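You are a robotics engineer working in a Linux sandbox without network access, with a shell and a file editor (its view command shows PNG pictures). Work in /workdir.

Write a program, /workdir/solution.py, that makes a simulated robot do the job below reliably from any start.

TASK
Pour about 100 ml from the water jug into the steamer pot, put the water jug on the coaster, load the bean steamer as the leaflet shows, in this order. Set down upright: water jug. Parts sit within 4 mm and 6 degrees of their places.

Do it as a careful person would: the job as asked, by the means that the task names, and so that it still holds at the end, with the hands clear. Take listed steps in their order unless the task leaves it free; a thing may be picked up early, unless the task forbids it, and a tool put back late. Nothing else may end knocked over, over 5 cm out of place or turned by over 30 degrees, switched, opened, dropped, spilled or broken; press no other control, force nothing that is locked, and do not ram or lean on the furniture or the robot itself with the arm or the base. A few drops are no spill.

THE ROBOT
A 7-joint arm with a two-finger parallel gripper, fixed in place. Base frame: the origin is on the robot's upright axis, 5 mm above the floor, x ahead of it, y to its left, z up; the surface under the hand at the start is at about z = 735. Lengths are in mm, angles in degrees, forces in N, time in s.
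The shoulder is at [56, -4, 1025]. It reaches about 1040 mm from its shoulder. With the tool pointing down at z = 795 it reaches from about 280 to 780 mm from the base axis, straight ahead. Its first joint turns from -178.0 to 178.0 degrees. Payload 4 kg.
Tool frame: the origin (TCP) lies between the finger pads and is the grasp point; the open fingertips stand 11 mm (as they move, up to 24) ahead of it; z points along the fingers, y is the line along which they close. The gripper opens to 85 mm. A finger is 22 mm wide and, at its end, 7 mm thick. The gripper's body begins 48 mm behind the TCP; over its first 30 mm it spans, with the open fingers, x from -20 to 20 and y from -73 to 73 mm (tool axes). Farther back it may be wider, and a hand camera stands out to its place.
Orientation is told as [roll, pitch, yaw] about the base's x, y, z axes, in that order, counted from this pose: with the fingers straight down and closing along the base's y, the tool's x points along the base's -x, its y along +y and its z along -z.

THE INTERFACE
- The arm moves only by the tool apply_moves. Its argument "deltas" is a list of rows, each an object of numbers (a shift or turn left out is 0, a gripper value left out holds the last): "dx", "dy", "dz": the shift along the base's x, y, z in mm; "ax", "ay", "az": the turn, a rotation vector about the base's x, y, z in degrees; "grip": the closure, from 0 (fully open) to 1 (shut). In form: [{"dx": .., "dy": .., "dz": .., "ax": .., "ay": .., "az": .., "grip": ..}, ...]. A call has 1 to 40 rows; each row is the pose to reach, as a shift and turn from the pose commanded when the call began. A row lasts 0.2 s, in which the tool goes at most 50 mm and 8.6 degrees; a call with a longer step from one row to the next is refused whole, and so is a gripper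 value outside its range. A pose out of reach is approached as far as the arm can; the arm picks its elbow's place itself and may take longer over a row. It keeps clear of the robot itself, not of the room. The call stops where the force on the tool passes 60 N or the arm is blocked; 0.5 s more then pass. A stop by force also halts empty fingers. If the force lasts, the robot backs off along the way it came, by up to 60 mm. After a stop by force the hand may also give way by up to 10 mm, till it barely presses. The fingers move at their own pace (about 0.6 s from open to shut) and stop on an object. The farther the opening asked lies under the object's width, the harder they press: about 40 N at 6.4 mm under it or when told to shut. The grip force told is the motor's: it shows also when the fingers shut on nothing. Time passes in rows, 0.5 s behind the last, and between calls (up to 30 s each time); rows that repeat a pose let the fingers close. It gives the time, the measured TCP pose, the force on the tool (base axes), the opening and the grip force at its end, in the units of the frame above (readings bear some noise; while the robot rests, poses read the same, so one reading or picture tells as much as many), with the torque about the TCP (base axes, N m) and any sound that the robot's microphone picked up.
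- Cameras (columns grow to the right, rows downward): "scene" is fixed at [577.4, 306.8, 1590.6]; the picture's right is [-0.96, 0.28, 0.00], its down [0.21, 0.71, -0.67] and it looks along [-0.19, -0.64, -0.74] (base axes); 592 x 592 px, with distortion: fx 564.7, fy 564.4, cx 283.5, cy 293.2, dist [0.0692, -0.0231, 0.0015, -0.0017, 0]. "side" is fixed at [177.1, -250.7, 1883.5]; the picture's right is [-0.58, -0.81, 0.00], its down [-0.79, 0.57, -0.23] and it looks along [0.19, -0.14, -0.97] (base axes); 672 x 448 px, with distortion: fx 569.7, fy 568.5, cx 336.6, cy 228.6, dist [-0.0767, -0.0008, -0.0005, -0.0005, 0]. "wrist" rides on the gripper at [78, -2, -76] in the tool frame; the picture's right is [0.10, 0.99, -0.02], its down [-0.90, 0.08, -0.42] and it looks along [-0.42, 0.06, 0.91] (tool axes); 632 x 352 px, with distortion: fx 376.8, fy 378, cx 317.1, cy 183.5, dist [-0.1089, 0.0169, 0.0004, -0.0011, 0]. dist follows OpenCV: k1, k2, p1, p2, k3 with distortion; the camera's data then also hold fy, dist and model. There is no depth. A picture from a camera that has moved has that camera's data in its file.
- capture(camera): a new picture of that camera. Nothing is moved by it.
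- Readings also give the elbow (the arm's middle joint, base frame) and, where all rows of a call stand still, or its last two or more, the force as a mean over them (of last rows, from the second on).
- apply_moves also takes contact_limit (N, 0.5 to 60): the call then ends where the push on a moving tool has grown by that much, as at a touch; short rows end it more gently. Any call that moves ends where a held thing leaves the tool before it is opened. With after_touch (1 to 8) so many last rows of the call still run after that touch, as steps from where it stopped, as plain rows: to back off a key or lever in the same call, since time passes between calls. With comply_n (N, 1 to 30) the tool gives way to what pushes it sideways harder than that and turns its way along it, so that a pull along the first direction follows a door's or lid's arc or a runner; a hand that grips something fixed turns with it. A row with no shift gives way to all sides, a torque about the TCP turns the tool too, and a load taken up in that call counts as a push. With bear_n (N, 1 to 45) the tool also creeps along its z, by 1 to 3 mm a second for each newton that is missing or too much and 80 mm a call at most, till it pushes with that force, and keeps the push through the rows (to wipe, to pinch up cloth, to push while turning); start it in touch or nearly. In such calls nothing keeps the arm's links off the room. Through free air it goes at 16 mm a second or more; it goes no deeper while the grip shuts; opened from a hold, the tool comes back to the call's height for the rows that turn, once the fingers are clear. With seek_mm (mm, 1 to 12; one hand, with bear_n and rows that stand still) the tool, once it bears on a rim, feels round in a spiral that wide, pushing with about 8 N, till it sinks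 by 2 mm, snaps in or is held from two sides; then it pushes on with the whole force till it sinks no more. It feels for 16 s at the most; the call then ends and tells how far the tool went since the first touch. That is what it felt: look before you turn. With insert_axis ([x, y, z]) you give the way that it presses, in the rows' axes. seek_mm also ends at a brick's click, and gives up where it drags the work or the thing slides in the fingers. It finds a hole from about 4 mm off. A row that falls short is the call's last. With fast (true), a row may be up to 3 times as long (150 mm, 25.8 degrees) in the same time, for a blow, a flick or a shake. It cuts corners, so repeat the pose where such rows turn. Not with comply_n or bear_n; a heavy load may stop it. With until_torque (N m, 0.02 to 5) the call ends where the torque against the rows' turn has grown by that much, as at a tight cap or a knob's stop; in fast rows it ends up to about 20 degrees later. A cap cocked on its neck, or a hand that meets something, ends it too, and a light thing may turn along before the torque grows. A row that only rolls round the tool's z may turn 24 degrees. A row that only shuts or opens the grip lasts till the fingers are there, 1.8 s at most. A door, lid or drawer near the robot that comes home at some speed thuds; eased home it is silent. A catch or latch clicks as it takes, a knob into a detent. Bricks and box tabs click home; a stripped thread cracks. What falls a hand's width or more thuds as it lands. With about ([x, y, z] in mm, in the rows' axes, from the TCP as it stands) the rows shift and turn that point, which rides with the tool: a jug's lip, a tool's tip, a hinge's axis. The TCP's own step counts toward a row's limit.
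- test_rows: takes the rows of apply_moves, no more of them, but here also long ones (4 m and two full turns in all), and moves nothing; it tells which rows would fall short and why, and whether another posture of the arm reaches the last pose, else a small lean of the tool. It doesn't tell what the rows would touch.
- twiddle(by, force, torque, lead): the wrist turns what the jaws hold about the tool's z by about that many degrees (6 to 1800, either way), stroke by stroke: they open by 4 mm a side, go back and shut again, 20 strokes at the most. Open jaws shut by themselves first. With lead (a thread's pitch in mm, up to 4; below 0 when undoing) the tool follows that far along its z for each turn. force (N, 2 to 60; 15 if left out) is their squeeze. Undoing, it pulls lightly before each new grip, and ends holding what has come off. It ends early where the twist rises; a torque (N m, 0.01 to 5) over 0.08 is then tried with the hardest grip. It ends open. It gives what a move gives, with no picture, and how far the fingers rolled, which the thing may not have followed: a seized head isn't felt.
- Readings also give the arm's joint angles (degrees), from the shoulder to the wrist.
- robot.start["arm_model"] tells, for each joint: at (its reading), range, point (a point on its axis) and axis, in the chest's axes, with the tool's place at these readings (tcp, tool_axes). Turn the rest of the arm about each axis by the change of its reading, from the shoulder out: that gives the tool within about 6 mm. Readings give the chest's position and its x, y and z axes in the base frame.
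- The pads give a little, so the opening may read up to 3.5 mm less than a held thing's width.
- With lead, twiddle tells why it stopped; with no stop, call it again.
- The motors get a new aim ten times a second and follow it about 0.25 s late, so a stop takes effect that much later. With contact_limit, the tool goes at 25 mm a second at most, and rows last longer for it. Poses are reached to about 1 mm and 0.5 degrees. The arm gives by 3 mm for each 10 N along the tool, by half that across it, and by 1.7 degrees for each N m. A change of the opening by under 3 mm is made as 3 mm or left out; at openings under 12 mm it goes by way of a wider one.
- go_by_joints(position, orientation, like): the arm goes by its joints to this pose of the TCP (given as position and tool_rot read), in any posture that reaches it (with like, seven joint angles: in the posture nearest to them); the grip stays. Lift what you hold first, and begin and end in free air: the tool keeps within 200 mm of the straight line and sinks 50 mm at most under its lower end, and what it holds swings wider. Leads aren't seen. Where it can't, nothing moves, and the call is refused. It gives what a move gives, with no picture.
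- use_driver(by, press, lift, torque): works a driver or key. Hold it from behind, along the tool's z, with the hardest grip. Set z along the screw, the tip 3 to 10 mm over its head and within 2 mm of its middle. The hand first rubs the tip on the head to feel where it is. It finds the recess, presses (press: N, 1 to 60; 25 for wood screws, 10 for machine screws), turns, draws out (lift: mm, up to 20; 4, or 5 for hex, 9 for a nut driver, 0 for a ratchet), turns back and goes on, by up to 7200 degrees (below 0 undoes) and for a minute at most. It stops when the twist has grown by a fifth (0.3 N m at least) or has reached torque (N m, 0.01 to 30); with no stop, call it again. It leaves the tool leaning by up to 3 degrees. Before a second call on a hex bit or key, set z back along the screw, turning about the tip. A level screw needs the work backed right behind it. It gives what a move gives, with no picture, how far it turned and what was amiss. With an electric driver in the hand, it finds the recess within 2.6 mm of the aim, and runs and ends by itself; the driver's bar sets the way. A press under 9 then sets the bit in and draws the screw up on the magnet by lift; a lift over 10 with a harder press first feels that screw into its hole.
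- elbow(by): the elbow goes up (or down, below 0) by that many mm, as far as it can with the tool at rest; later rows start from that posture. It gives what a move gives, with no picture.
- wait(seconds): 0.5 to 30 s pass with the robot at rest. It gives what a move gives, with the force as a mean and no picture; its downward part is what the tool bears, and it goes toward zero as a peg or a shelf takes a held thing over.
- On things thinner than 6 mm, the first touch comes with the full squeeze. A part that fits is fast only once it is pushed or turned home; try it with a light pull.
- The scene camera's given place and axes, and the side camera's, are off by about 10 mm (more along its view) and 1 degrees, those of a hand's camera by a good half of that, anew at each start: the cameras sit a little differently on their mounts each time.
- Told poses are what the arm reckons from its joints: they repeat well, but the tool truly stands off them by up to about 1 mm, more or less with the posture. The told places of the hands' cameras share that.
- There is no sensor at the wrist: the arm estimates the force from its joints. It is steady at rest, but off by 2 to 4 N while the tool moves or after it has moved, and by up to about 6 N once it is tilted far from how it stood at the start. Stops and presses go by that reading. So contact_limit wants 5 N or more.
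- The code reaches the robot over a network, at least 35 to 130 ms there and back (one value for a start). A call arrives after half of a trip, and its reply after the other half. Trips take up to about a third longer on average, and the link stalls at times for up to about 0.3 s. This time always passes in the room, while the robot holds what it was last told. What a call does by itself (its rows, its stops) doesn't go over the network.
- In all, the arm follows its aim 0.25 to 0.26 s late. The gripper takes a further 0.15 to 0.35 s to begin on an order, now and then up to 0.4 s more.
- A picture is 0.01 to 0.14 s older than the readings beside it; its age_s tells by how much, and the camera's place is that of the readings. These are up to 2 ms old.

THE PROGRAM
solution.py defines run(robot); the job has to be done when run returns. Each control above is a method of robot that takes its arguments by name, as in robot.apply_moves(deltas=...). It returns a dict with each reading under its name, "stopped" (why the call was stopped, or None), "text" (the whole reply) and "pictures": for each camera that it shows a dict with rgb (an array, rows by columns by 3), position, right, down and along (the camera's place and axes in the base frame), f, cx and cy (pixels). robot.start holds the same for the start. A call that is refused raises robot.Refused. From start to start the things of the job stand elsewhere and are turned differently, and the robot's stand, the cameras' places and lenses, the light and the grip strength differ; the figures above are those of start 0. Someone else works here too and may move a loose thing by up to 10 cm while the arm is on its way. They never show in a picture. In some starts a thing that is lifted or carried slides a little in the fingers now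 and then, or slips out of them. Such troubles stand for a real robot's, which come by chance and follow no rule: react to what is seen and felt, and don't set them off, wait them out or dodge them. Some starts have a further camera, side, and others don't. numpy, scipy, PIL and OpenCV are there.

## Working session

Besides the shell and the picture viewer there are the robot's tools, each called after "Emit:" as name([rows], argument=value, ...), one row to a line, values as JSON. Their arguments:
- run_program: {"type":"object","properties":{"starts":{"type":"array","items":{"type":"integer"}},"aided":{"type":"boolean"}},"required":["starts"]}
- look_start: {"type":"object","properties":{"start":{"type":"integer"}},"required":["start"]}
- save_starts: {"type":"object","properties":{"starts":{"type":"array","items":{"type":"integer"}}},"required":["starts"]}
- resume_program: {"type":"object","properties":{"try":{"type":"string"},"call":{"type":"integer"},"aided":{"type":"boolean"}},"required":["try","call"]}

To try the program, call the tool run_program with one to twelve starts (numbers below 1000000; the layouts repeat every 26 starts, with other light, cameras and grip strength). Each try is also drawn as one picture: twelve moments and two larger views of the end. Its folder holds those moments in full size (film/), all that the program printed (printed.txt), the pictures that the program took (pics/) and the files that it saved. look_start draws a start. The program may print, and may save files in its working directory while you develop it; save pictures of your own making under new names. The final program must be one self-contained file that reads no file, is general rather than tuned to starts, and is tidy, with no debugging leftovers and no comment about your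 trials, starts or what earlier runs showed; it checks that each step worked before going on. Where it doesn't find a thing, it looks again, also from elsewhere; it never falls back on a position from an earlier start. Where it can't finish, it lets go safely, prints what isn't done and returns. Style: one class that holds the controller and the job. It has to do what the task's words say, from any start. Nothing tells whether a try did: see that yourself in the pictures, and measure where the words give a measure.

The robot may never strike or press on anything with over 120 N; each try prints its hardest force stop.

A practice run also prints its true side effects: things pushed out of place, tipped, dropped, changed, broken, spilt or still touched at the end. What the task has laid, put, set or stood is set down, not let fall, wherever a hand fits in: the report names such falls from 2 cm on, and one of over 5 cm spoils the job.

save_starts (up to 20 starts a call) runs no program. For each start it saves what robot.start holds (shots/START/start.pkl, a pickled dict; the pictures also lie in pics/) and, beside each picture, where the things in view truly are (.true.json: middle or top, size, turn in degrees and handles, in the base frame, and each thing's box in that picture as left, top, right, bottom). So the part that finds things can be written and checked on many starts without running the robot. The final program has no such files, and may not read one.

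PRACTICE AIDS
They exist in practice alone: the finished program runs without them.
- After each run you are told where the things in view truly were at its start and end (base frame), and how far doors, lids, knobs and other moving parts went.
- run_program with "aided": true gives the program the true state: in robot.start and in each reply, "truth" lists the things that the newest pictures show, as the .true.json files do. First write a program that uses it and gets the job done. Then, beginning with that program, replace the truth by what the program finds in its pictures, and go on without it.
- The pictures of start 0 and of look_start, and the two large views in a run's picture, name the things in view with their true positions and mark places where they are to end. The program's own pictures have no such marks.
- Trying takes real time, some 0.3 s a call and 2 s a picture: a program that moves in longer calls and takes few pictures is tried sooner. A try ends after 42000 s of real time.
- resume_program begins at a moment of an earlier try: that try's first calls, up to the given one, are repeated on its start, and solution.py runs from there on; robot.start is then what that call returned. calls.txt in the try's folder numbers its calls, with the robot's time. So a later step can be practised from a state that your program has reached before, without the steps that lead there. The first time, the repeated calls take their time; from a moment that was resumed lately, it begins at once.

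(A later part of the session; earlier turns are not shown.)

Emit:
run_program(starts=[28,34,29,33,37,39,40,53,58,62], aided=true)

```text
start 28: the program ran to its end; ended at 830 s after 482 calls; force stops 0; side effects: none; picture: runs/015_start28/film.png
truly, at the start (base frame, mm): water jug middle [250.0, -777.0, 797.0], turned -151.0 degrees; steamer pot middle [493.0, -457.0, 784.0], turned -136.0 degrees; coaster middle [169.0, -687.0, 752.0], turned -126.0 degrees; steamer basket middle [614.0, -302.0, 779.0], turned -114.0 degrees; steamer lid middle [759.0, -144.0, 777.0], turned -133.0 degrees; steamer divider middle [310.0, -610.0, 777.0], turned 148.0 degrees; steamer divider middle [276.0, -634.0, 777.0], turned 132.0 degrees; green bean bundle middle [381.0, -865.0, 760.0], turned -160.0 degrees; green bean bundle middle [311.0, -243.0, 760.0], turned -175.0 degrees; green bean bundle middle [57.0, -672.0, 760.0], turned 172.0 degrees; green bean bundle middle [187.0, -457.0, 760.0], turned 108.0 degrees
truly, at the end (base frame, mm): water jug middle [160.0, -688.0, 803.0], turned 177.0 degrees; steamer pot middle [494.0, -457.0, 784.0], turned -136.0 degrees; coaster middle [169.0, -687.0, 752.0], turned -126.0 degrees; steamer basket middle [495.0, -458.0, 839.0], turned -136.0 degrees; steamer lid middle [497.0, -457.0, 890.0], turned -176.0 degrees; steamer divider middle [495.0, -458.0, 833.0], turned 44.0 degrees; steamer divider middle [495.0, -458.0, 833.0], turned 134.0 degrees; green bean bundle middle [495.0, -408.0, 824.0], turned 179.0 degrees; green bean bundle middle [496.0, -507.0, 824.0], turned 180.0 degrees; green bean bundle middle [546.0, -459.0, 824.0], turned -91.0 degrees; green bean bundle middle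 [447.0, -457.0, 824.0], turned 90.0 degrees; leaflet middle [675.0, -648.0, 882.0], turned -131.0 degrees; small cutting board middle [321.0, -592.0, 760.0], turned -138.0 degrees
Trying to put on the lid: the lid isn't where it was seen.
The water is poured, the jug is on the coaster and the steamer is loaded.

start 34: the program ran to its end; ended at 361 s after 201 calls; force stops 0; side effects: pressed on wallx- with the arm or base; picture: runs/015_start34/film.png
truly, at the start (base frame, mm): water jug middle [648.0, -298.0, 779.0], turned -102.0 degrees; steamer pot middle [674.0, 104.0, 767.0], turned -80.0 degrees; coaster middle [522.0, -262.0, 735.0], turned -83.0 degrees; steamer basket middle [654.0, 284.0, 762.0], turned -92.0 degrees; steamer lid middle [699.0, 519.0, 760.0], turned -69.0 degrees; steamer divider middle [613.0, -106.0, 760.0], turned -10.0 degrees; steamer divider middle [597.0, -159.0, 760.0], turned 171.0 degrees; green bean bundle middle [766.0, -48.0, 743.0], turned 149.0 degrees; green bean bundle middle [838.0, -277.0, 743.0], turned 64.0 degrees; green bean bundle middle [658.0, -40.0, 751.0], turned 137.0 degrees; green bean bundle middle [463.0, 24.0, 743.0], turned -65.0 degrees
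truly, at the end (base frame, mm): water jug middle [576.0, -252.0, 785.0], turned -145.0 degrees; steamer pot middle [674.0, 104.0, 767.0], turned -80.0 degrees; coaster middle [524.0, -261.0, 735.0], turned -83.0 degrees; steamer basket middle [654.0, 284.0, 762.0], turned -92.0 degrees; steamer lid middle [699.0, 519.0, 760.0], turned -69.0 degrees; steamer divider middle [613.0, -106.0, 760.0], turned -10.0 degrees; steamer divider middle [597.0, -159.0, 760.0], turned 171.0 degrees; green bean bundle middle [766.0, -48.0, 743.0], turned 149.0 degrees; green bean bundle middle [838.0, -277.0, 743.0], turned 64.0 degrees; green bean bundle middle [658.0, -40.0, 751.0], turned 137.0 degrees; green bean bundle middle [463.0, 24.0, 743.0], turned -65.0 degrees; small cutting board middle [607.0, -98.0, 743.0], turned -99.0 degrees
Trying to put the jug on the coaster: a move ended early (out of reach).
Trying to put the jug on the coaster: a move ended early (stopped in row 2: the arm was blocked (upper arm on something outside); the commanded pose is now the measured one).
Trying to put the jug on the coaster: there is no room to grip the jug.
Trying to put the jug on the coaster: there is no room to grip the jug.
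Not done: put the jug on the coaster; set the basket on the pot; put in the blue divider; put in the yellow divider; lay in the first bundle; lay in the second bundle; lay in the third bundle; lay in the fourth bundle; check the bundles; put on the lid.

start 29: the program ran to its end; ended at 907 s after 511 calls; force stops 0; side effects: none; picture: runs/015_start29/film.png
truly, at the start (base frame, mm): water jug middle [600.0, -478.0, 792.0], turned -134.0 degrees; steamer pot middle [586.0, -84.0, 779.0], turned -106.0 degrees; coaster middle [428.0, -425.0, 747.0], turned -116.0 degrees; steamer basket middle [591.0, 134.0, 774.0], turned -92.0 degrees; steamer lid middle [596.0, 319.0, 773.0], turned -94.0 degrees; steamer divider middle [531.0, -289.0, 772.0], turned 164.0 degrees; steamer divider middle [520.0, -329.0, 772.0], turned 151.0 degrees; green bean bundle middle [488.0, -383.0, 756.0], turned -26.0 degrees; green bean bundle middle [516.0, -594.0, 756.0], turned -18.0 degrees; green bean bundle middle [431.0, -76.0, 756.0], turned -67.0 degrees; green bean bundle middle [684.0, -355.0, 756.0], turned -74.0 degrees
truly, at the end (base frame, mm): water jug middle [422.0, -434.0, 798.0], turned -124.0 degrees; steamer pot middle [586.0, -84.0, 779.0], turned -106.0 degrees; coaster middle [428.0, -425.0, 747.0], turned -116.0 degrees; steamer basket middle [587.0, -83.0, 834.0], turned -106.0 degrees; steamer lid middle [586.0, -82.0, 886.0], turned -134.0 degrees; steamer divider middle [586.0, -83.0, 828.0], turned -106.0 degrees; steamer divider middle [586.0, -83.0, 828.0], turned 164.0 degrees; green bean bundle middle [610.0, -125.0, 820.0], turned 29.0 degrees; green bean bundle middle [563.0, -41.0, 820.0], turned 30.0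 degrees; green bean bundle middle [544.0, -106.0, 820.0], turned -62.0 degrees; green bean bundle middle [629.0, -59.0, 820.0], turned -61.0 degrees; small cutting board middle [536.0, -270.0, 755.0], turned -106.0 degrees; leaflet middle [854.0, -105.0, 877.0], turned -95.0 degrees
The water is poured, the jug is on the coaster and the steamer is loaded.

start 33: the program ran to its end; ended at 791 s after 451 calls; force stops 0; side effects: none; picture: runs/015_start33/film.png
truly, at the start (base frame, mm): water jug middle [611.0, -493.0, 787.0], turned -124.0 degrees; steamer pot middle [581.0, -99.0, 775.0], turned -88.0 degrees; coaster middle [467.0, -472.0, 743.0], turned -125.0 degrees; steamer basket middle [607.0, 111.0, 770.0], turned -113.0 degrees; steamer lid middle [677.0, 318.0, 768.0], turned -124.0 degrees; steamer divider middle [534.0, -325.0, 768.0], turned 169.0 degrees; steamer divider middle [535.0, -368.0, 768.0], turned 170.0 degrees; green bean bundle middle [380.0, -228.0, 751.0], turned 23.0 degrees; green bean bundle middle [528.0, -563.0, 751.0], turned -95.0 degrees; green bean bundle middle [611.0, -283.0, 759.0], turned 24.0 degrees; green bean bundle middle [702.0, -271.0, 751.0], turned -37.0 degrees; small cutting board middle [551.0, -308.0, 751.0], turned -115.0 degrees
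truly, at the end (base frame, mm): water jug middle [460.0, -482.0, 793.0], turned -133.0 degrees; steamer pot middle [581.0, -99.0, 775.0], turned -88.0 degrees; coaster middle [467.0, -472.0, 743.0], turned -125.0 degrees; steamer basket middle [582.0, -98.0, 830.0], turned -88.0 degrees; steamer lid middle [584.0, -98.0, 881.0], turned -161.0 degrees; steamer divider middle [582.0, -97.0, 824.0], turned 92.0 degrees; steamer divider middle [582.0, -98.0, 824.0], turned -178.0 degrees; green bean bundle middle [547.0, -66.0, 815.0], turned 48.0 degrees; green bean bundle middle [618.0, -131.0, 815.0], turned 48.0 degrees; green bean bundle middle [615.0, -62.0, 815.0], turned -43.0 degrees; green bean bundle middle [550.0, -134.0, 815.0], turned -43.0 degrees; small cutting board middle [551.0, -308.0, 751.0], turned -115.0 degrees; leaflet middle [894.0, -85.0, 872.0], turned -96.0 degrees
The water is poured, the jug is on the coaster and the steamer is loaded.

start 37: the program ran to its end; ended at 324 s after 176 calls; force stops 0; side effects: st jug is still touched; pressed on wallx- with the arm or base; picture: runs/015_start37/film.png
truly, at the start (base frame, mm): water jug middle [657.0, -286.0, 788.0], turned -90.0 degrees; steamer pot middle [678.0, 123.0, 775.0], turned -109.0 degrees; coaster middle [508.0, -289.0, 743.0], turned -86.0 degrees; steamer basket middle [662.0, 305.0, 770.0], turned -106.0 degrees; steamer lid middle [708.0, 524.0, 769.0], turned -113.0 degrees; steamer divider middle [603.0, -82.0, 768.0], turned 176.0 degrees; steamer divider middle [603.0, -135.0, 768.0], turned 172.0 degrees; green bean bundle middle [427.0, -161.0, 752.0], turned 99.0 degrees; green bean bundle middle [783.0, -318.0, 752.0], turned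 97.0 degrees; green bean bundle middle [423.0, -290.0, 752.0], turned -24.0 degrees; green bean bundle middle [637.0, -33.0, 760.0], turned -132.0 degrees; small cutting board middle [611.0, -74.0, 751.0], turned -98.0 degrees
truly, at the end (base frame, mm): water jug middle [544.0, -271.0, 864.0], turned -124.0 degrees; steamer pot middle [678.0, 123.0, 775.0], turned -109.0 degrees; coaster middle [508.0, -289.0, 743.0], turned -86.0 degrees; steamer basket middle [662.0, 305.0, 770.0], turned -106.0 degrees; steamer lid middle [708.0, 524.0, 769.0], turned -113.0 degrees; steamer divider middle [603.0, -82.0, 768.0], turned 176.0 degrees; steamer divider middle [603.0, -135.0, 768.0], turned 172.0 degrees; green bean bundle middle [427.0, -161.0, 752.0], turned 99.0 degrees; green bean bundle middle [783.0, -318.0, 752.0], turned 97.0 degrees; green bean bundle middle [423.0, -290.0, 752.0], turned -24.0 degrees; green bean bundle middle [637.0, -33.0, 760.0], turned -132.0 degrees; small cutting board middle [611.0, -74.0, 751.0], turned -98.0 degrees
Trying to put the jug on the coaster: a move ended early (stopped in row 15: the arm was blocked (upper arm on something outside); the commanded pose is now the measured one).
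Trying to put the jug on the coaster: a move ended early (stopped in row 16: the arm was blocked; the commanded pose is now the measured one).
Trying to put the jug on the coaster: a move ended early (stopped in row 1: the arm was blocked (upper arm on something outside); the commanded pose is now the measured one).
Trying to put the jug on the coaster: a move ended early (stopped in row 2: the arm was blocked (upper arm on something outside); the commanded pose is now the measured one).
Not done: put the jug on the coaster; set the basket on the pot; put in the blue divider; put in the yellow divider; lay in the first bundle; lay in the second bundle; lay in the third bundle; lay in the fourth bundle; check the bundles; put on the lid.

start 39: the program ran to its end; ended at 1031 s after 555 calls; force stops 0; side effects: none; picture: runs/015_start39/film.png
truly, at the start (base frame, mm): water jug middle [687.0, -534.0, 785.0], turned -83.0 degrees; steamer pot middle [650.0, -143.0, 773.0], turned -75.0 degrees; coaster middle [511.0, -546.0, 741.0], turned -127.0 degrees; steamer basket middle [664.0, 47.0, 768.0], turned -77.0 degrees; steamer lid middle [666.0, 264.0, 766.0], turned -72.0 degrees; steamer divider middle [624.0, -372.0, 766.0], turned -179.0 degrees; steamer divider middle [624.0, -414.0, 766.0], turned -179.0 degrees; green bean bundle middle [478.0, -193.0, 749.0], turned -89.0 degrees; green bean bundle middle [429.0, -382.0, 749.0], turned -140.0 degrees; green bean bundle middle [526.0, -306.0, 757.0], turned -25.0 degrees; green bean bundle middle [802.0, -420.0, 749.0], turned 179.0 degrees
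truly, at the end (base frame, mm): water jug middle [503.0, -552.0, 791.0], turned -153.0 degrees; steamer pot middle [650.0, -143.0, 773.0], turned -75.0 degrees; coaster middle [511.0, -546.0, 741.0], turned -127.0 degrees; steamer basket middle [651.0, -143.0, 828.0], turned -75.0 degrees; steamer lid middle [652.0, -143.0, 879.0], turned -109.0 degrees; steamer divider middle [651.0, -142.0, 822.0], turned 105.0 degrees; steamer divider middle [651.0, -142.0, 822.0], turned 15.0 degrees; green bean bundle middle [692.0, -167.0, 813.0], turned 60.0 degrees; green bean bundle middle [675.0, -101.0, 813.0], turned 150.0 degrees; green bean bundle middle [609.0, -119.0, 813.0], turned 60.0 degrees; green bean bundle middle [627.0, -186.0, 813.0], turned 150.0 degrees; small cutting board middle [624.0, -354.0, 749.0], turned -90.0 degrees; leaflet middle [928.0, -124.0, 871.0], turned -101.0 degrees
Trying to put in the yellow divider: the yellow divider isn't where it was seen.
Trying to put in the yellow divider: the yellow divider isn't where it was seen.
The water is poured, the jug is on the coaster and the steamer is loaded.

start 40: the program ran to its end; ended at 819 s after 469 calls; force stops 0; side effects: none; picture: runs/015_start40/film.png
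truly, at the start (base frame, mm): water jug middle [167.0, -792.0, 781.0], turned -134.0 degrees; steamer pot middle [414.0, -504.0, 768.0], turned -153.0 degrees; coaster middle [72.0, -680.0, 736.0], turned -144.0 degrees; steamer basket middle [499.0, -329.0, 763.0], turned -125.0 degrees; steamer lid middle [678.0, -166.0, 762.0], turned -140.0 degrees; steamer divider middle [243.0, -631.0, 761.0], turned 136.0 degrees; steamer divider middle [214.0, -661.0, 761.0], turned 136.0 degrees; green bean bundle middle [323.0, -644.0, 753.0], turned 81.0 degrees; green bean bundle middle [-6.0, -738.0, 745.0], turned -3.0 degrees; green bean bundle middle [118.0, -625.0, 745.0], turned -41.0 degrees; green bean bundle middle [106.0, -498.0, 745.0], turned -69.0 degrees
truly, at the end (base frame, mm): water jug middle [59.0, -680.0, 787.0], turned 176.0 degrees; steamer pot middle [414.0, -504.0, 768.0], turned -153.0 degrees; coaster middle [72.0, -680.0, 736.0], turned -144.0 degrees; steamer basket middle [413.0, -505.0, 823.0], turned -153.0 degrees; steamer lid middle [412.0, -506.0, 875.0], turned -179.0 degrees; steamer divider middle [412.0, -505.0, 817.0], turned -153.0 degrees; steamer divider middle [412.0, -505.0, 817.0], turned 117.0 degrees; green bean bundle middle [459.0, -520.0, 809.0], turned 72.0 degrees; green bean bundle middle [368.0, -490.0, 809.0], turned -109.0 degrees; green bean bundle middle [398.0, -551.0, 809.0], turned -18.0 degrees; green bean bundle middle [428.0, -460.0, 809.0], turned -18.0 degrees; leaflet middle [591.0, -662.0, 866.0], turned -134.0 degrees; small cutting board middle [257.0, -616.0, 744.0], turned -134.0 degrees
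The water is poured, the jug is on the coaster and the steamer is loaded.

start 53: the program ran to its end; ended at 885 s after 510 calls; force stops 0; side effects: none; picture: runs/015_start53/film.png
truly, at the start (base frame, mm): water jug middle [671.0, -376.0, 778.0], turned -77.0 degrees; steamer pot middle [625.0, 33.0, 766.0], turned -81.0 degrees; coaster middle [532.0, -361.0, 734.0], turned -105.0 degrees; steamer basket middle [626.0, 219.0, 761.0], turned -108.0 degrees; steamer lid middle [539.0, 430.0, 759.0], turned -110.0 degrees; steamer divider middle [610.0, -184.0, 759.0], turned -174.0 degrees; steamer divider middle [599.0, -226.0, 759.0], turned 173.0 degrees; green bean bundle middle [444.0, -156.0, 742.0], turned -91.0 degrees; green bean bundle middle [545.0, -118.0, 750.0], turned 98.0 degrees; green bean bundle middle [710.0, -119.0, 750.0], turned -48.0 degrees; green bean bundle middle [755.0, -349.0, 742.0], turned 126.0 degrees
truly, at the end (base frame, mm): water jug middle [532.0, -369.0, 784.0], turned -114.0 degrees; steamer pot middle [627.0, 34.0, 766.0], turned -81.0 degrees; coaster middle [538.0, -358.0, 734.0], turned -106.0 degrees; steamer basket middle [628.0, 34.0, 821.0], turned -81.0 degrees; steamer lid middle [628.0, 34.0, 872.0], turned -148.0 degrees; steamer divider middle [627.0, 34.0, 815.0], turned 99.0 degrees; steamer divider middle [627.0, 34.0, 815.0], turned -171.0 degrees; green bean bundle middle [657.0, 72.0, 806.0], turned -35.0 degrees; green bean bundle middle [588.0, 62.0, 806.0], turned -126.0 degrees; green bean bundle middle [667.0, 5.0, 806.0], turned 54.0 degrees; green bean bundle middle [600.0, -6.0, 806.0], turned 144.0 degrees; small cutting board middle [607.0, -165.0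, 742.0], turned -97.0 degrees; leaflet middle [883.0, 66.0, 863.0], turned -83.0 degrees
The water is poured, the jug is on the coaster and the steamer is loaded.

start 58: the program ran to its end; ended at 142 s after 81 calls; force stops 0; side effects: st leaflet is still touched; picture: runs/015_start58/film.png
truly, at the start (base frame, mm): water jug middle [614.0, -503.0, 789.0], turned -152.0 degrees; steamer pot middle [564.0, -84.0, 776.0], turned -117.0 degrees; coaster middle [429.0, -461.0, 744.0], turned -87.0 degrees; steamer basket middle [616.0, 121.0, 771.0], turned -94.0 degrees; steamer lid middle [634.0, 339.0, 770.0], turned -90.0 degrees; steamer divider middle [567.0, -314.0, 769.0], turned 172.0 degrees; steamer divider middle [561.0, -355.0, 769.0], turned 172.0 degrees; green bean bundle middle [379.0, -420.0, 756.0], turned -19.0 degrees; green bean bundle middle [351.0, -293.0, 753.0], turned -108.0 degrees; green bean bundle middle [661.0, -272.0, 761.0], turned -25.0 degrees; green bean bundle middle [718.0, -355.0, 753.0], turned -160.0 degrees; small cutting board middle [570.0, -294.0, 752.0], turned -98.0 degrees
truly, at the end (base frame, mm): water jug middle [614.0, -503.0, 789.0], turned -152.0 degrees; steamer pot middle [564.0, -84.0, 776.0], turned -117.0 degrees; coaster middle [429.0, -461.0, 744.0], turned -87.0 degrees; steamer basket middle [616.0, 121.0, 771.0], turned -94.0 degrees; steamer lid middle [634.0, 339.0, 770.0], turned -90.0 degrees; steamer divider middle [567.0, -314.0, 769.0], turned 172.0 degrees; steamer divider middle [561.0, -355.0, 769.0], turned 172.0 degrees; green bean bundle middle [379.0, -420.0, 756.0], turned -19.0 degrees; green bean bundle middle [351.0, -293.0, 753.0], turned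 -108.0 degrees; green bean bundle middle [661.0, -272.0, 761.0], turned -25.0 degrees; green bean bundle middle [718.0, -355.0, 753.0], turned -160.0 degrees; leaflet middle [904.0, -83.0, 907.0], turned -96.0 degrees; small cutting board middle [570.0, -294.0, 752.0], turned -98.0 degrees
Trying to find the things: a move ended early (stopped in row 4: the arm was blocked (hand on something outside); the commanded pose is now the measured one).
Trying to find the things: a move ended early (out of reach).
Trying to find the things: a move ended early (stopped in row 4: the arm was blocked (hand on something outside); the commanded pose is now the measured one).
Trying to find the things: a move ended early (stopped in row 4: the arm was blocked (hand on something outside); the commanded pose is now the measured one).
Not done: find the things; pour the water; put the jug on the coaster; set the basket on the pot; put in the blue divider; put in the yellow divider; lay in the first bundle; lay in the second bundle; lay in the third bundle; lay in the fourth bundle; check the bundles; put on the lid.

start 62: the program ran to its end; ended at 895 s after 493 calls; force stops 0; side effects: none; picture: runs/015_start62/film.png
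truly, at the start (base frame, mm): water jug middle [729.0, -203.0, 787.0], turned -97.0 degrees; steamer pot middle [602.0, 161.0, 775.0], turned -99.0 degrees; coaster middle [623.0, -227.0, 743.0], turned -65.0 degrees; steamer basket middle [616.0, 363.0, 770.0], turned -83.0 degrees; steamer lid middle [557.0, 589.0, 768.0], turned -102.0 degrees; steamer divider middle [664.0, -50.0, 768.0], turned 177.0 degrees; steamer divider middle [667.0, -103.0, 768.0], turned -169.0 degrees; green bean bundle middle [544.0, -214.0, 751.0], turned -69.0 degrees; green bean bundle middle [629.0, 1.0, 759.0], turned -110.0 degrees; green bean bundle middle [553.0, 18.0, 759.0], turned -174.0 degrees; green bean bundle middle [859.0, -93.0, 751.0], turned 11.0 degrees
truly, at the end (base frame, mm): water jug middle [620.0, -238.0, 793.0], turned -106.0 degrees; steamer pot middle [602.0, 161.0, 775.0], turned -99.0 degrees; coaster middle [623.0, -227.0, 743.0], turned -65.0 degrees; steamer basket middle [602.0, 160.0, 830.0], turned -99.0 degrees; steamer lid middle [604.0, 161.0, 881.0], turned -135.0 degrees; steamer divider middle [602.0, 160.0, 824.0], turned -99.0 degrees; steamer divider middle [602.0, 160.0, 824.0], turned 171.0 degrees; green bean bundle middle [631.0, 122.0, 815.0], turned 35.0 degrees; green bean bundle middle [564.0, 133.0, 815.0], turned -55.0 degrees; green bean bundle middle [575.0, 200.0, 815.0], turned -145.0 degrees; green bean bundle middle [642.0, 189.0, 815.0], turned -55.0 degrees; small cutting board middle [654.0, -30.0, 751.0], turned -80.0 degrees; leaflet middle [890.0, 244.0, 872.0], turned -87.0 degrees
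Trying to pour the water: a move ended early (out of reach).
The water is poured, the jug is on the coaster and the steamer is loaded.
```

```bash
cd /workdir; ls; ls runs | tail -30; wc -l dev/*.py; cat dev/core.py
```

```text
dev
pics
runs
shots
solution.py
start0
tmp
008_start36
008_start37
009_start12
010_start12
011_start12
011_start27
011_start30
011_start35
012_start15
012_start26
012_start27
012_start28
012_start30
012_start31
012_start32
012_start34
012_start35
012_start36
013_start28
014_start28
015_start28
015_start29
015_start33
015_start34
015_start37
015_start39
015_start40
015_start53
015_start58
015_start62
    32 dev/aidhead.py
  1548 dev/all.py
    46 dev/base0.py
    51 dev/base1.py
    11 dev/beans.py
     7 dev/build.py
   125 dev/core.py
    74 dev/debug.py
    13 dev/ed.py
     5 dev/exp.py
    99 dev/grasps.py
   417 dev/job.py
   167 dev/looks.py
    17 dev/mont.py
   275 dev/motion.py
   106 dev/motion_old.py
     9 dev/moves.py
    42 dev/off.py
    27 dev/run1.py
    36 dev/run2.py
    45 dev/run3.py
    23 dev/run4.py
    28 dev/run5.py
    10 dev/run6.py
   366 dev/things.py
    99 dev/vision.py
  3678 total
from collections import namedtuple
from contextlib import suppress
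from functools import partial

import cv2
import numpy as np
from scipy import ndimage, optimize
from scipy.spatial import cKDTree
from scipy.spatial.transform import Rotation

UP = np.array([0.0, 0.0, 1.0])
TOOL_DOWN = np.diag([-1.0, 1.0, -1.0])
HOLE_RINGS = ((14, 8), (26, 12), (38, 20), (50, 24), (62, 32))

JUG_HEIGHT, LIP_RADIUS = 95.0, 41.0
BUNDLE_HEIGHT, BUNDLE_RING = 11.3, 49.5
SIDE_PITCH = 66.0
HOVER = 60.0
PORTION = 100.0
GENTLY = {"speed": 110.0, "spin": 20.0}

Sighting = namedtuple("Sighting", "middle yaw quality")
Grasp = namedtuple("Grasp", "position axes opening squeeze width")


# ---------------------------------------------------------------- geometry

def turn(vector):
    """Rotation matrix of a rotation vector in degrees."""
    return cv2.Rodrigues(np.radians(np.asarray(vector, float)))[0]


def turn_vector(matrix):
    return Rotation.from_matrix(matrix).as_rotvec(degrees=True)


def heading(angle):
    """Level unit vectors at these angles from the base's x."""
    angle = np.radians(angle)
    return np.stack([np.cos(angle), np.sin(angle), np.zeros_like(angle)], -1)


def bearing(vector):
    return float(np.degrees(np.arctan2(vector[1], vector[0])))


def wrap(angle, period=360.0):
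    return (angle + period / 2) % period - period / 2


def at_height(point, z):
    return np.array([point[0], point[1], z], float)


def level_distance(a, b):
    return np.linalg.norm(np.asarray(a)[..., :2] - np.asarray(b)[..., :2], axis=-1)


def tool_axes(yaw, pitch=0.0, roll=0.0):
    """Tool pointing down with its x (the camera's side) at yaw; pitch swings the fingers toward x, roll about x."""
    return turn([0, 0, yaw]) @ turn([0, -pitch, 0]) @ turn([roll, 0, 0]) @ np.diag([1.0, -1.0, -1.0])


def pose_of(reading):
    rotation = Rotation.from_euler("xyz", reading["tool_rot"], degrees=True).as_matrix()
    return np.array(reading["position"], float), rotation @ TOOL_DOWN


# ---------------------------------------------------------------- cameras

def make_view(picture, pose=None, opening=85.0):
    """A picture with its camera's data; pose and opening are the hand's, for the wrist camera."""
    rgb = np.ascontiguousarray(picture["rgb"])
    return {"rgb": rgb, "tone": np.log(cv2.GaussianBlur(rgb.astype(np.float32), (0, 0), 0.6) + 12),
            "pose": pose, "opening": opening,
            "origin": np.array(picture["position"], float),
            "axes": np.stack([picture["right"], picture["down"], picture["along"]], 1).astype(float),
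            "lens": np.array([[picture["f"], 0, picture["cx"]], [0, picture.get("fy", picture["f"]), picture["cy"]],
                              [0, 0, 1.0]]),
            "dist": np.array(picture.get("dist", np.zeros(5)), float)}


def project(view, points):
    """Pixels of base-frame points; those far outside the field come out far outside the picture."""
    local = (np.asarray(points, float) - view["origin"]) @ view["axes"]
    depth = np.maximum(local[..., 2], 1e-3)
    x, y = local[..., 0] / depth, local[..., 1] / depth
    k1, k2, p1, p2, k3 = view["dist"]
    r2 = np.minimum(x * x + y * y, 2.5)
    near = r2 < 2.5
    radial = 1 + r2 * (k1 + r2 * (k2 + r2 * k3))
    u = x * radial + near * (2 * p1 * x * y + p2 * (r2 + 2 * x * x))
    v = y * radial + near * (p1 * (r2 + 2 * y * y) + 2 * p2 * x * y)
    lens = view["lens"]
    return np.stack([u * lens[0, 0] + lens[0, 2], v * lens[1, 1] + lens[1, 2]], -1)


def camera_rays(view, pixels):
    """Unit rays through pixels, in the camera's axes."""
    flat = cv2.undistortPointsIter(np.asarray(pixels, float).reshape(-1, 1, 2), view["lens"], view["dist"],
                                   None, None, (cv2.TERM_CRITERIA_COUNT, 20, 0))[:, 0]
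    rays = np.column_stack([flat, np.ones(len(flat))])
    return rays / np.linalg.norm(rays, axis=1, keepdims=True)


def on_plane(view, pixels, z):
    """Where the rays through pixels meet the level plane at z."""
    rays = camera_rays(view, pixels) @ view["axes"].T
    return view["origin"] + rays * ((z - view["origin"][2]) / rays[:, 2])[:, None]


def sample(image, pixels):
    """Bilinear values of an image at pixels of any shape; zero outside."""
    flat = np.clip(pixels.reshape(-1, 2), -10, 5000).astype(np.float32)
    count = len(flat)
    flat = np.resize(flat, (-(-count // 1024), 1024, 2))
    values = cv2.remap(image, flat, None, cv2.INTER_LINEAR)
    return values.reshape((-1,) + image.shape[2:])[:count].reshape(pixels.shape[:-1] + image.shape[2:])


def eased(seconds):
    """Shares of a way, one to a row, that take about that long at full pace and ease in and out."""
    count = max(int(np.ceil(seconds / 0.2)), 1)
    pace = np.r_[0.33, 0.67, np.ones(max(count - 2, 0)), 0.67, 0.33] if count > 1 else np.array([0.6, 0.4])
    return np.cumsum(pace) / pace.sum()
```

```bash
cd /workdir; cat dev/motion.py
```

```text
class BeanSteamerJob:
    """Pours the water, parks the jug and loads the steamer. A step that goes wrong raises RuntimeError."""

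    def __init__(self, robot):
        self.robot = robot
        self.reading = robot.start
        model = robot.start["arm_model"]
        points = np.array(robot.start["chest position"]) + np.array(model["point"] + [model["tcp"]])
        self.shoulder = at_height(points[0], points[1, 2])
        self.links = np.linalg.norm(np.diff(points[[1, 3, 5, 7]], axis=0), axis=1)
        wrist, scene = (make_view(robot.start["pictures"][name]) for name in ("wrist", "scene"))
        self.camera_place = self.axes.T @ (wrist["origin"] - self.position)
        self.camera_axes = self.axes.T @ wrist["axes"]
        self.mount_error = np.zeros(6)
        self.table = 740.0
        self.ahead = self.azimuth(on_plane(scene, [scene["lens"][:2, 2]], self.table)[0])
        self.overview = []
        self.things = {}
        self.board = None
        self.held = None
        self.water_at_start = None
        self.divided = False

    # ------------------------------------------------------------ the arm

    @property
    def position(self):
        return pose_of(self.reading)[0]

    @property
    def axes(self):
        return pose_of(self.reading)[1]

    @property
    def opening(self):
        return self.reading["grip_width"]

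    def azimuth(self, point):
        return bearing(np.asarray(point) - self.shoulder)

    def posture(self, position, axes):
        """Elbow-up joint angles for a pose, or None where they come near a limit or the wrist is nearly straight."""
        upper, fore, hand = self.links
        wrist = position - hand * axes[:, 2] - self.shoulder
        span = np.linalg.norm(wrist)
        q4 = np.arccos(np.clip((span ** 2 - upper ** 2 - fore ** 2) / (2 * upper * fore), -1, 1))
        q2 = np.arccos(wrist[2] / span) - np.arctan2(fore * np.sin(q4), upper + fore * np.cos(q4))
        q1, q2, q4 = bearing(wrist), np.degrees(q2), np.degrees(q4)
        rest = turn([0, -q2 - q4, 0]) @ turn([0, 0, -q1]) @ axes @ np.diag([-1.0, -1.0, 1.0])
        bend = 1 if axes[2, 2] < -0.5 else -1
        q5 = -bearing(bend * rest[:2, 2])
        q6 = np.degrees(np.arccos(np.clip(rest[2, 2], -1, 1)))
        q7 = -bearing(bend * rest[2, :2] * [-1, 1])
        if not (18 < q4 < 138 and abs(q5) < 115 and 10 < q6 < 112 and abs(q7) < 160):
            return None
        return np.array([q1, q2, 0.0, q4, q5, bend * q6, q7])

    def follow(self, poses, **options):
        """Run through poses, one to a row. With a contact_limit it tells whether it touched; other stops raise."""
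        start, start_axes = self.position, self.axes
        for first in range(0, len(poses), 40):
            chunk = poses[first:first + 40]
            rows = [dict(zip(("dx", "dy", "dz", "ax", "ay", "az"),
                             map(float, np.r_[position - start, turn_vector(axes @ start_axes.T)])))
                    for position, axes in chunk]
            self.reading = self.robot.apply_moves(deltas=rows, **options)
            start, start_axes = chunk[-1]
            self.check_hold()
            if self.reading["stopped"] and "contact_limit" in options:
                return True
            if self.reading["stopped"] or np.linalg.norm(self.position - start) > 15:
                raise RuntimeError(f"a move ended early ({self.reading['stopped'] or 'out of reach'})")
        return False

    def glide(self, position, axes=None, speed=120.0, spin=30.0, **options):
        """Go straight to a pose, easing in and out."""
        start, start_axes = self.position, self.axes
        shift = position - start
        swing = np.zeros(3) if axes is None else turn_vector(axes @ start_axes.T)
        seconds = max(np.linalg.norm(shift) / speed, np.linalg.norm(swing) / spin)
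        return self.follow([(start + f * shift, turn(f * swing) @ start_axes) for f in eased(seconds)], **options)

    def feel(self, position, axes, slack, speed, force=7.0):
        """Go toward a pose and tell whether that ended at a touch.

        The force reading wavers, so a touch more than slack short of the pose counts only if it comes twice.
        """
        before = np.inf
        while self.glide(position, axes, speed=speed, contact_limit=force):
            short = np.linalg.norm(position - self.position)
            if short < slack or short > before - 2:
                return True
            before = short
            self.glide(self.position + 6 * (self.position - position) / short, speed=20)
        return False

    def polar(self, position, axes):
        """A pose as azimuth, radius, height, yaw from the azimuth and the two parts of the tool's lean."""
        tip_axis = np.cross(-UP, axes[:, 2])
        lean = np.degrees(np.arctan2(np.linalg.norm(tip_axis), -axes[2, 2]))
        swing = tip_axis / max(np.linalg.norm(tip_axis), 1e-9) * lean
        yaw = bearing((turn(-swing) @ axes)[:, 0])
        azimuth = self.azimuth(position)
        return np.r_[azimuth, level_distance(position, self.shoulder), position[2], wrap(yaw - azimuth),
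                     (turn([0, 0, -yaw]) @ swing)[:2]]

    def arc(self, start, end, shares):
        """Poses on an arc round the shoulder, on which the hand turns the way that its joint allows."""
        first, last = self.polar(*start), self.polar(*end)
        return [(at_height(self.shoulder + radius * heading(azimuth), z),
                 turn([0, 0, azimuth + yaw]) @ turn([lean_x, lean_y, 0]) @ tool_axes(0))
                for azimuth, radius, z, yaw, lean_x, lean_y in first + np.outer(shares, last - first)]

    def sweep(self, position, axes, speed, spin):
        ends = (self.position, self.axes), (position, axes)
        probes = self.arc(*ends, np.linspace(0, 1, 11))
        seconds = 10 * max(max(np.linalg.norm(b[0] - a[0]) / speed, np.linalg.norm(turn_vector(b[1] @ a[1].T)) / spin)
                           for a, b in zip(probes, probes[1:]))
        self.follow(self.arc(*ends, eased(seconds)))

    def go_by_joints(self, position, axes):
        orientation = Rotation.from_matrix(axes @ TOOL_DOWN).as_euler("xyz", degrees=True)
        self.reading = self.robot.go_by_joints(position=position.tolist(), orientation=orientation.tolist(),
                                               like=self.posture(position, axes).tolist())
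        if self.reading["stopped"]:
            raise RuntimeError(f"a move ended early ({self.reading['stopped']})")

    def raise_elbow(self):
        if abs(self.reading["joint angles"][2]) > 12:
            with suppress(self.robot.Refused):
                self.reading = self.robot.elbow(by=200)

    def above(self, position, axes):
        """The point at crossing height over a position, drawn in toward the robot as far as reach requires."""
        high = at_height(position, max(position[2], self.table + (215 if axes[2, 2] < -0.5 else 165)))
        inward = [high - distance * heading(self.azimuth(position)) for distance in range(0, 130, 10)]
        return next((point for point in inward if self.posture(point, axes) is not None), high)

    def travel(self, position, axes, speed=200.0, spin=36.0):
        """Go up, across and down to a pose. An empty hand changes its posture on the way where it has to."""
        start, end = (self.above(self.position, self.axes), self.axes), (self.above(position, axes), axes)
        if np.linalg.norm(start[0] - self.position) > 5:
            self.glide(start[0], speed=0.7 * speed)
        joints = [self.posture(*pose) for pose in self.arc(start, end, np.linspace(0, 1, 9))]
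        smooth = all(q is not None for q in joints) and np.abs(joints[0] - self.reading["joint angles"]).max() < 70
        if smooth or self.held or joints[-1] is None:
            self.sweep(*end, speed, spin)
        else:
            self.go_by_joints(*end)
        self.raise_elbow()
        if np.linalg.norm(position - self.position) > 1.5:
            self.glide(position, axes, speed=0.65 * speed)

    def room_on_way(self, position, axes, opening, posts, hover=0.0):
        """The hand's least room on its way down to a pose; negative where the arm can't go that way."""
        near = position - hover * axes[:, 2]
        way = np.vstack([np.linspace(position, near, 5), np.linspace(near, self.above(near, axes), 4)[1:]])
        if any(self.posture(point, axes) is None for point in way[[0, 4, 7]]):
            return -100.0
        return min(hand_room(point, axes, opening, posts) for point in way)

    def posts(self, without=(), **changed):
        return np.vstack([[0, 0, 0, 0]] + [posts_of(name, thing) for name, thing in {**self.things, **changed}.items()
                                           if name not in without])

    # ------------------------------------------------------------ the hand

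    def set_opening(self, width):
        self.reading = self.robot.apply_moves(deltas=[{"grip": float(np.clip(1 - width / 85.0, 0, 1))}])

    def check_hold(self):
        if self.held and self.opening < self.held.squeeze + 1.0:
            self.held = None
            raise RuntimeError("it slipped out of the fingers")

    def room_for(self, name, grasp, **changed):
        """The hand's room when it takes a thing or sets it down. The coaster is too flat to be in the way."""
        position, axes, opening = grasp[:3]
        posts = self.posts((name, "coaster"), **changed)
        return min(self.room_on_way(position, axes, opening, posts, HOVER),
                   hand_room(position + way_out(axes), axes, opening, posts))

    def choose(self, name, grasp_of, choices, **changed):
        """Of (cost, arguments of grasp_of) pairs, the arguments of the cheapest grasp that has room; or None."""
        best, least = None, np.inf
        for cost, arguments in sorted(choices):
            if cost >= least:
                break
            room = self.room_for(name, grasp_of(self.things[name], *arguments), **changed)
            if room > 2 and cost + max(8 - room, 0) < least:
                best, least = arguments, cost + max(8 - room, 0)
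        return best

    def take(self, name, grasp_of, arguments, refit):
        """Hover before a thing, see that it is still there, and grip it."""
        if arguments is None:
            raise RuntimeError(f"there is no room to grip the {name}")
        grasp = grasp_of(self.things[name], *arguments)
        self.set_opening(grasp.opening)
        self.travel(grasp.position - HOVER * grasp.axes[:, 2], grasp.axes)
        fresh = refit(self.snap())
        if fresh is None or fresh.quality < 0.15 or level_distance(fresh.middle, self.things[name].middle) > 5:
            raise RuntimeError(f"the {name} isn't where it was seen")
        self.things[name] = fresh
        grasp = grasp_of(fresh, *arguments)
        self.glide(grasp.position - 0.75 * HOVER * grasp.axes[:, 2], grasp.axes, speed=50)
        if self.feel(grasp.position, grasp.axes, slack=3.0, speed=20):
            if np.linalg.norm(self.position - grasp.position) > 6:
                raise RuntimeError(f"the hand met something on its way to the {name}")
            self.glide(self.position + UP)
        self.set_opening(grasp.squeeze)
        if abs(self.opening - grasp.width) > 3.2:
            self.set_opening(grasp.opening)
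            raise RuntimeError(f"the fingers didn't close on the {name}")
        self.held = grasp._replace(position=self.position, axes=self.axes)

    def pose_in_hand(self, thing, view):
        """The held thing's middle and axes when a picture was taken, if it hasn't slid since it was gripped."""
        position, axes = view["pose"]
        swing = axes @ self.held.axes.T
        return position + swing @ (thing.middle - self.held.position), swing @ turn([0, 0, thing.yaw])

    def seen_in_hand(self, name, model, view):
        """The held upright thing where a picture shows it; it may have slid between the pads."""
        middle, axes = self.pose_in_hand(self.things[name], view)
        starts = sorted((middle + view["pose"][1] @ [x, 0, z] for x in range(-16, 17, 2) for z in range(-16, 17, 2)),
                        key=partial(agreement, [view], widened(model), axes=axes))
        seen = max((settle([view], model, start, bearing(axes[:, 0]), "xyza") for start in starts[-4:]),
                   key=lambda fit: fit.quality)
        if seen.quality < 0.13:
            raise RuntimeError(f"the {name} sits badly in the fingers")
        return seen

    def lined_up(self, name):
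        """A held divider or bundle, as the pads lined it up when they closed on it."""
        middle, (along, across, _) = self.things[name].middle, self.held.axes.T
        return Sighting(middle + across * (across @ (self.held.position - middle)), bearing(along), 1.0)

    def slide_seen(self, thing, model, view):
        """How far a picture shows a held divider or bundle to have slid along itself."""
        middle, axes = self.pose_in_hand(thing, view)
        slide = max(np.arange(-14, 14, 0.25), key=lambda x: agreement([view], model, middle + x * axes[:, 0], axes))
        return slide if abs(slide) > 1.7 else 0.0

    def lower(self, position, axes, over=4.0, speed=10.0, force=7.0):
        """Lower a held thing till it is borne. Tells how far above the position that was."""
        self.feel(position - over * UP, axes, over + 3, speed, force)
        return self.position[2] - position[2]

    def release(self, opening=None):
        opening, self.held = opening or self.held.opening, None
        self.set_opening(opening)
        self.glide(self.position + way_out(self.axes), speed=35)

    def set_down(self, grasp, **pace):
        """Carry the held thing to where the tool has a grasp's pose, and leave it there."""
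        self.travel(grasp.position + 25 * UP, grasp.axes, **pace)
        self.lower(grasp.position, grasp.axes, over=10.0)
        self.release()

    def let_go(self):
        """After a failed step: put a held thing back where it was taken, and get the hand clear."""
        with suppress(RuntimeError, self.robot.Refused):
            if self.held:
                self.glide(self.position + 30 * UP, speed=30)
                self.set_down(self.held, speed=100, spin=20)
        with suppress(RuntimeError, self.robot.Refused):
            if self.held:
                self.lower(at_height(self.position, self.held.position[2]), self.axes, speed=20)
                self.release()
            elif self.position[2] < self.table + 150:
                self.glide(self.position - 40 * self.axes[:, 2], speed=45)
            self.glide(self.above(self.position, self.axes))
```

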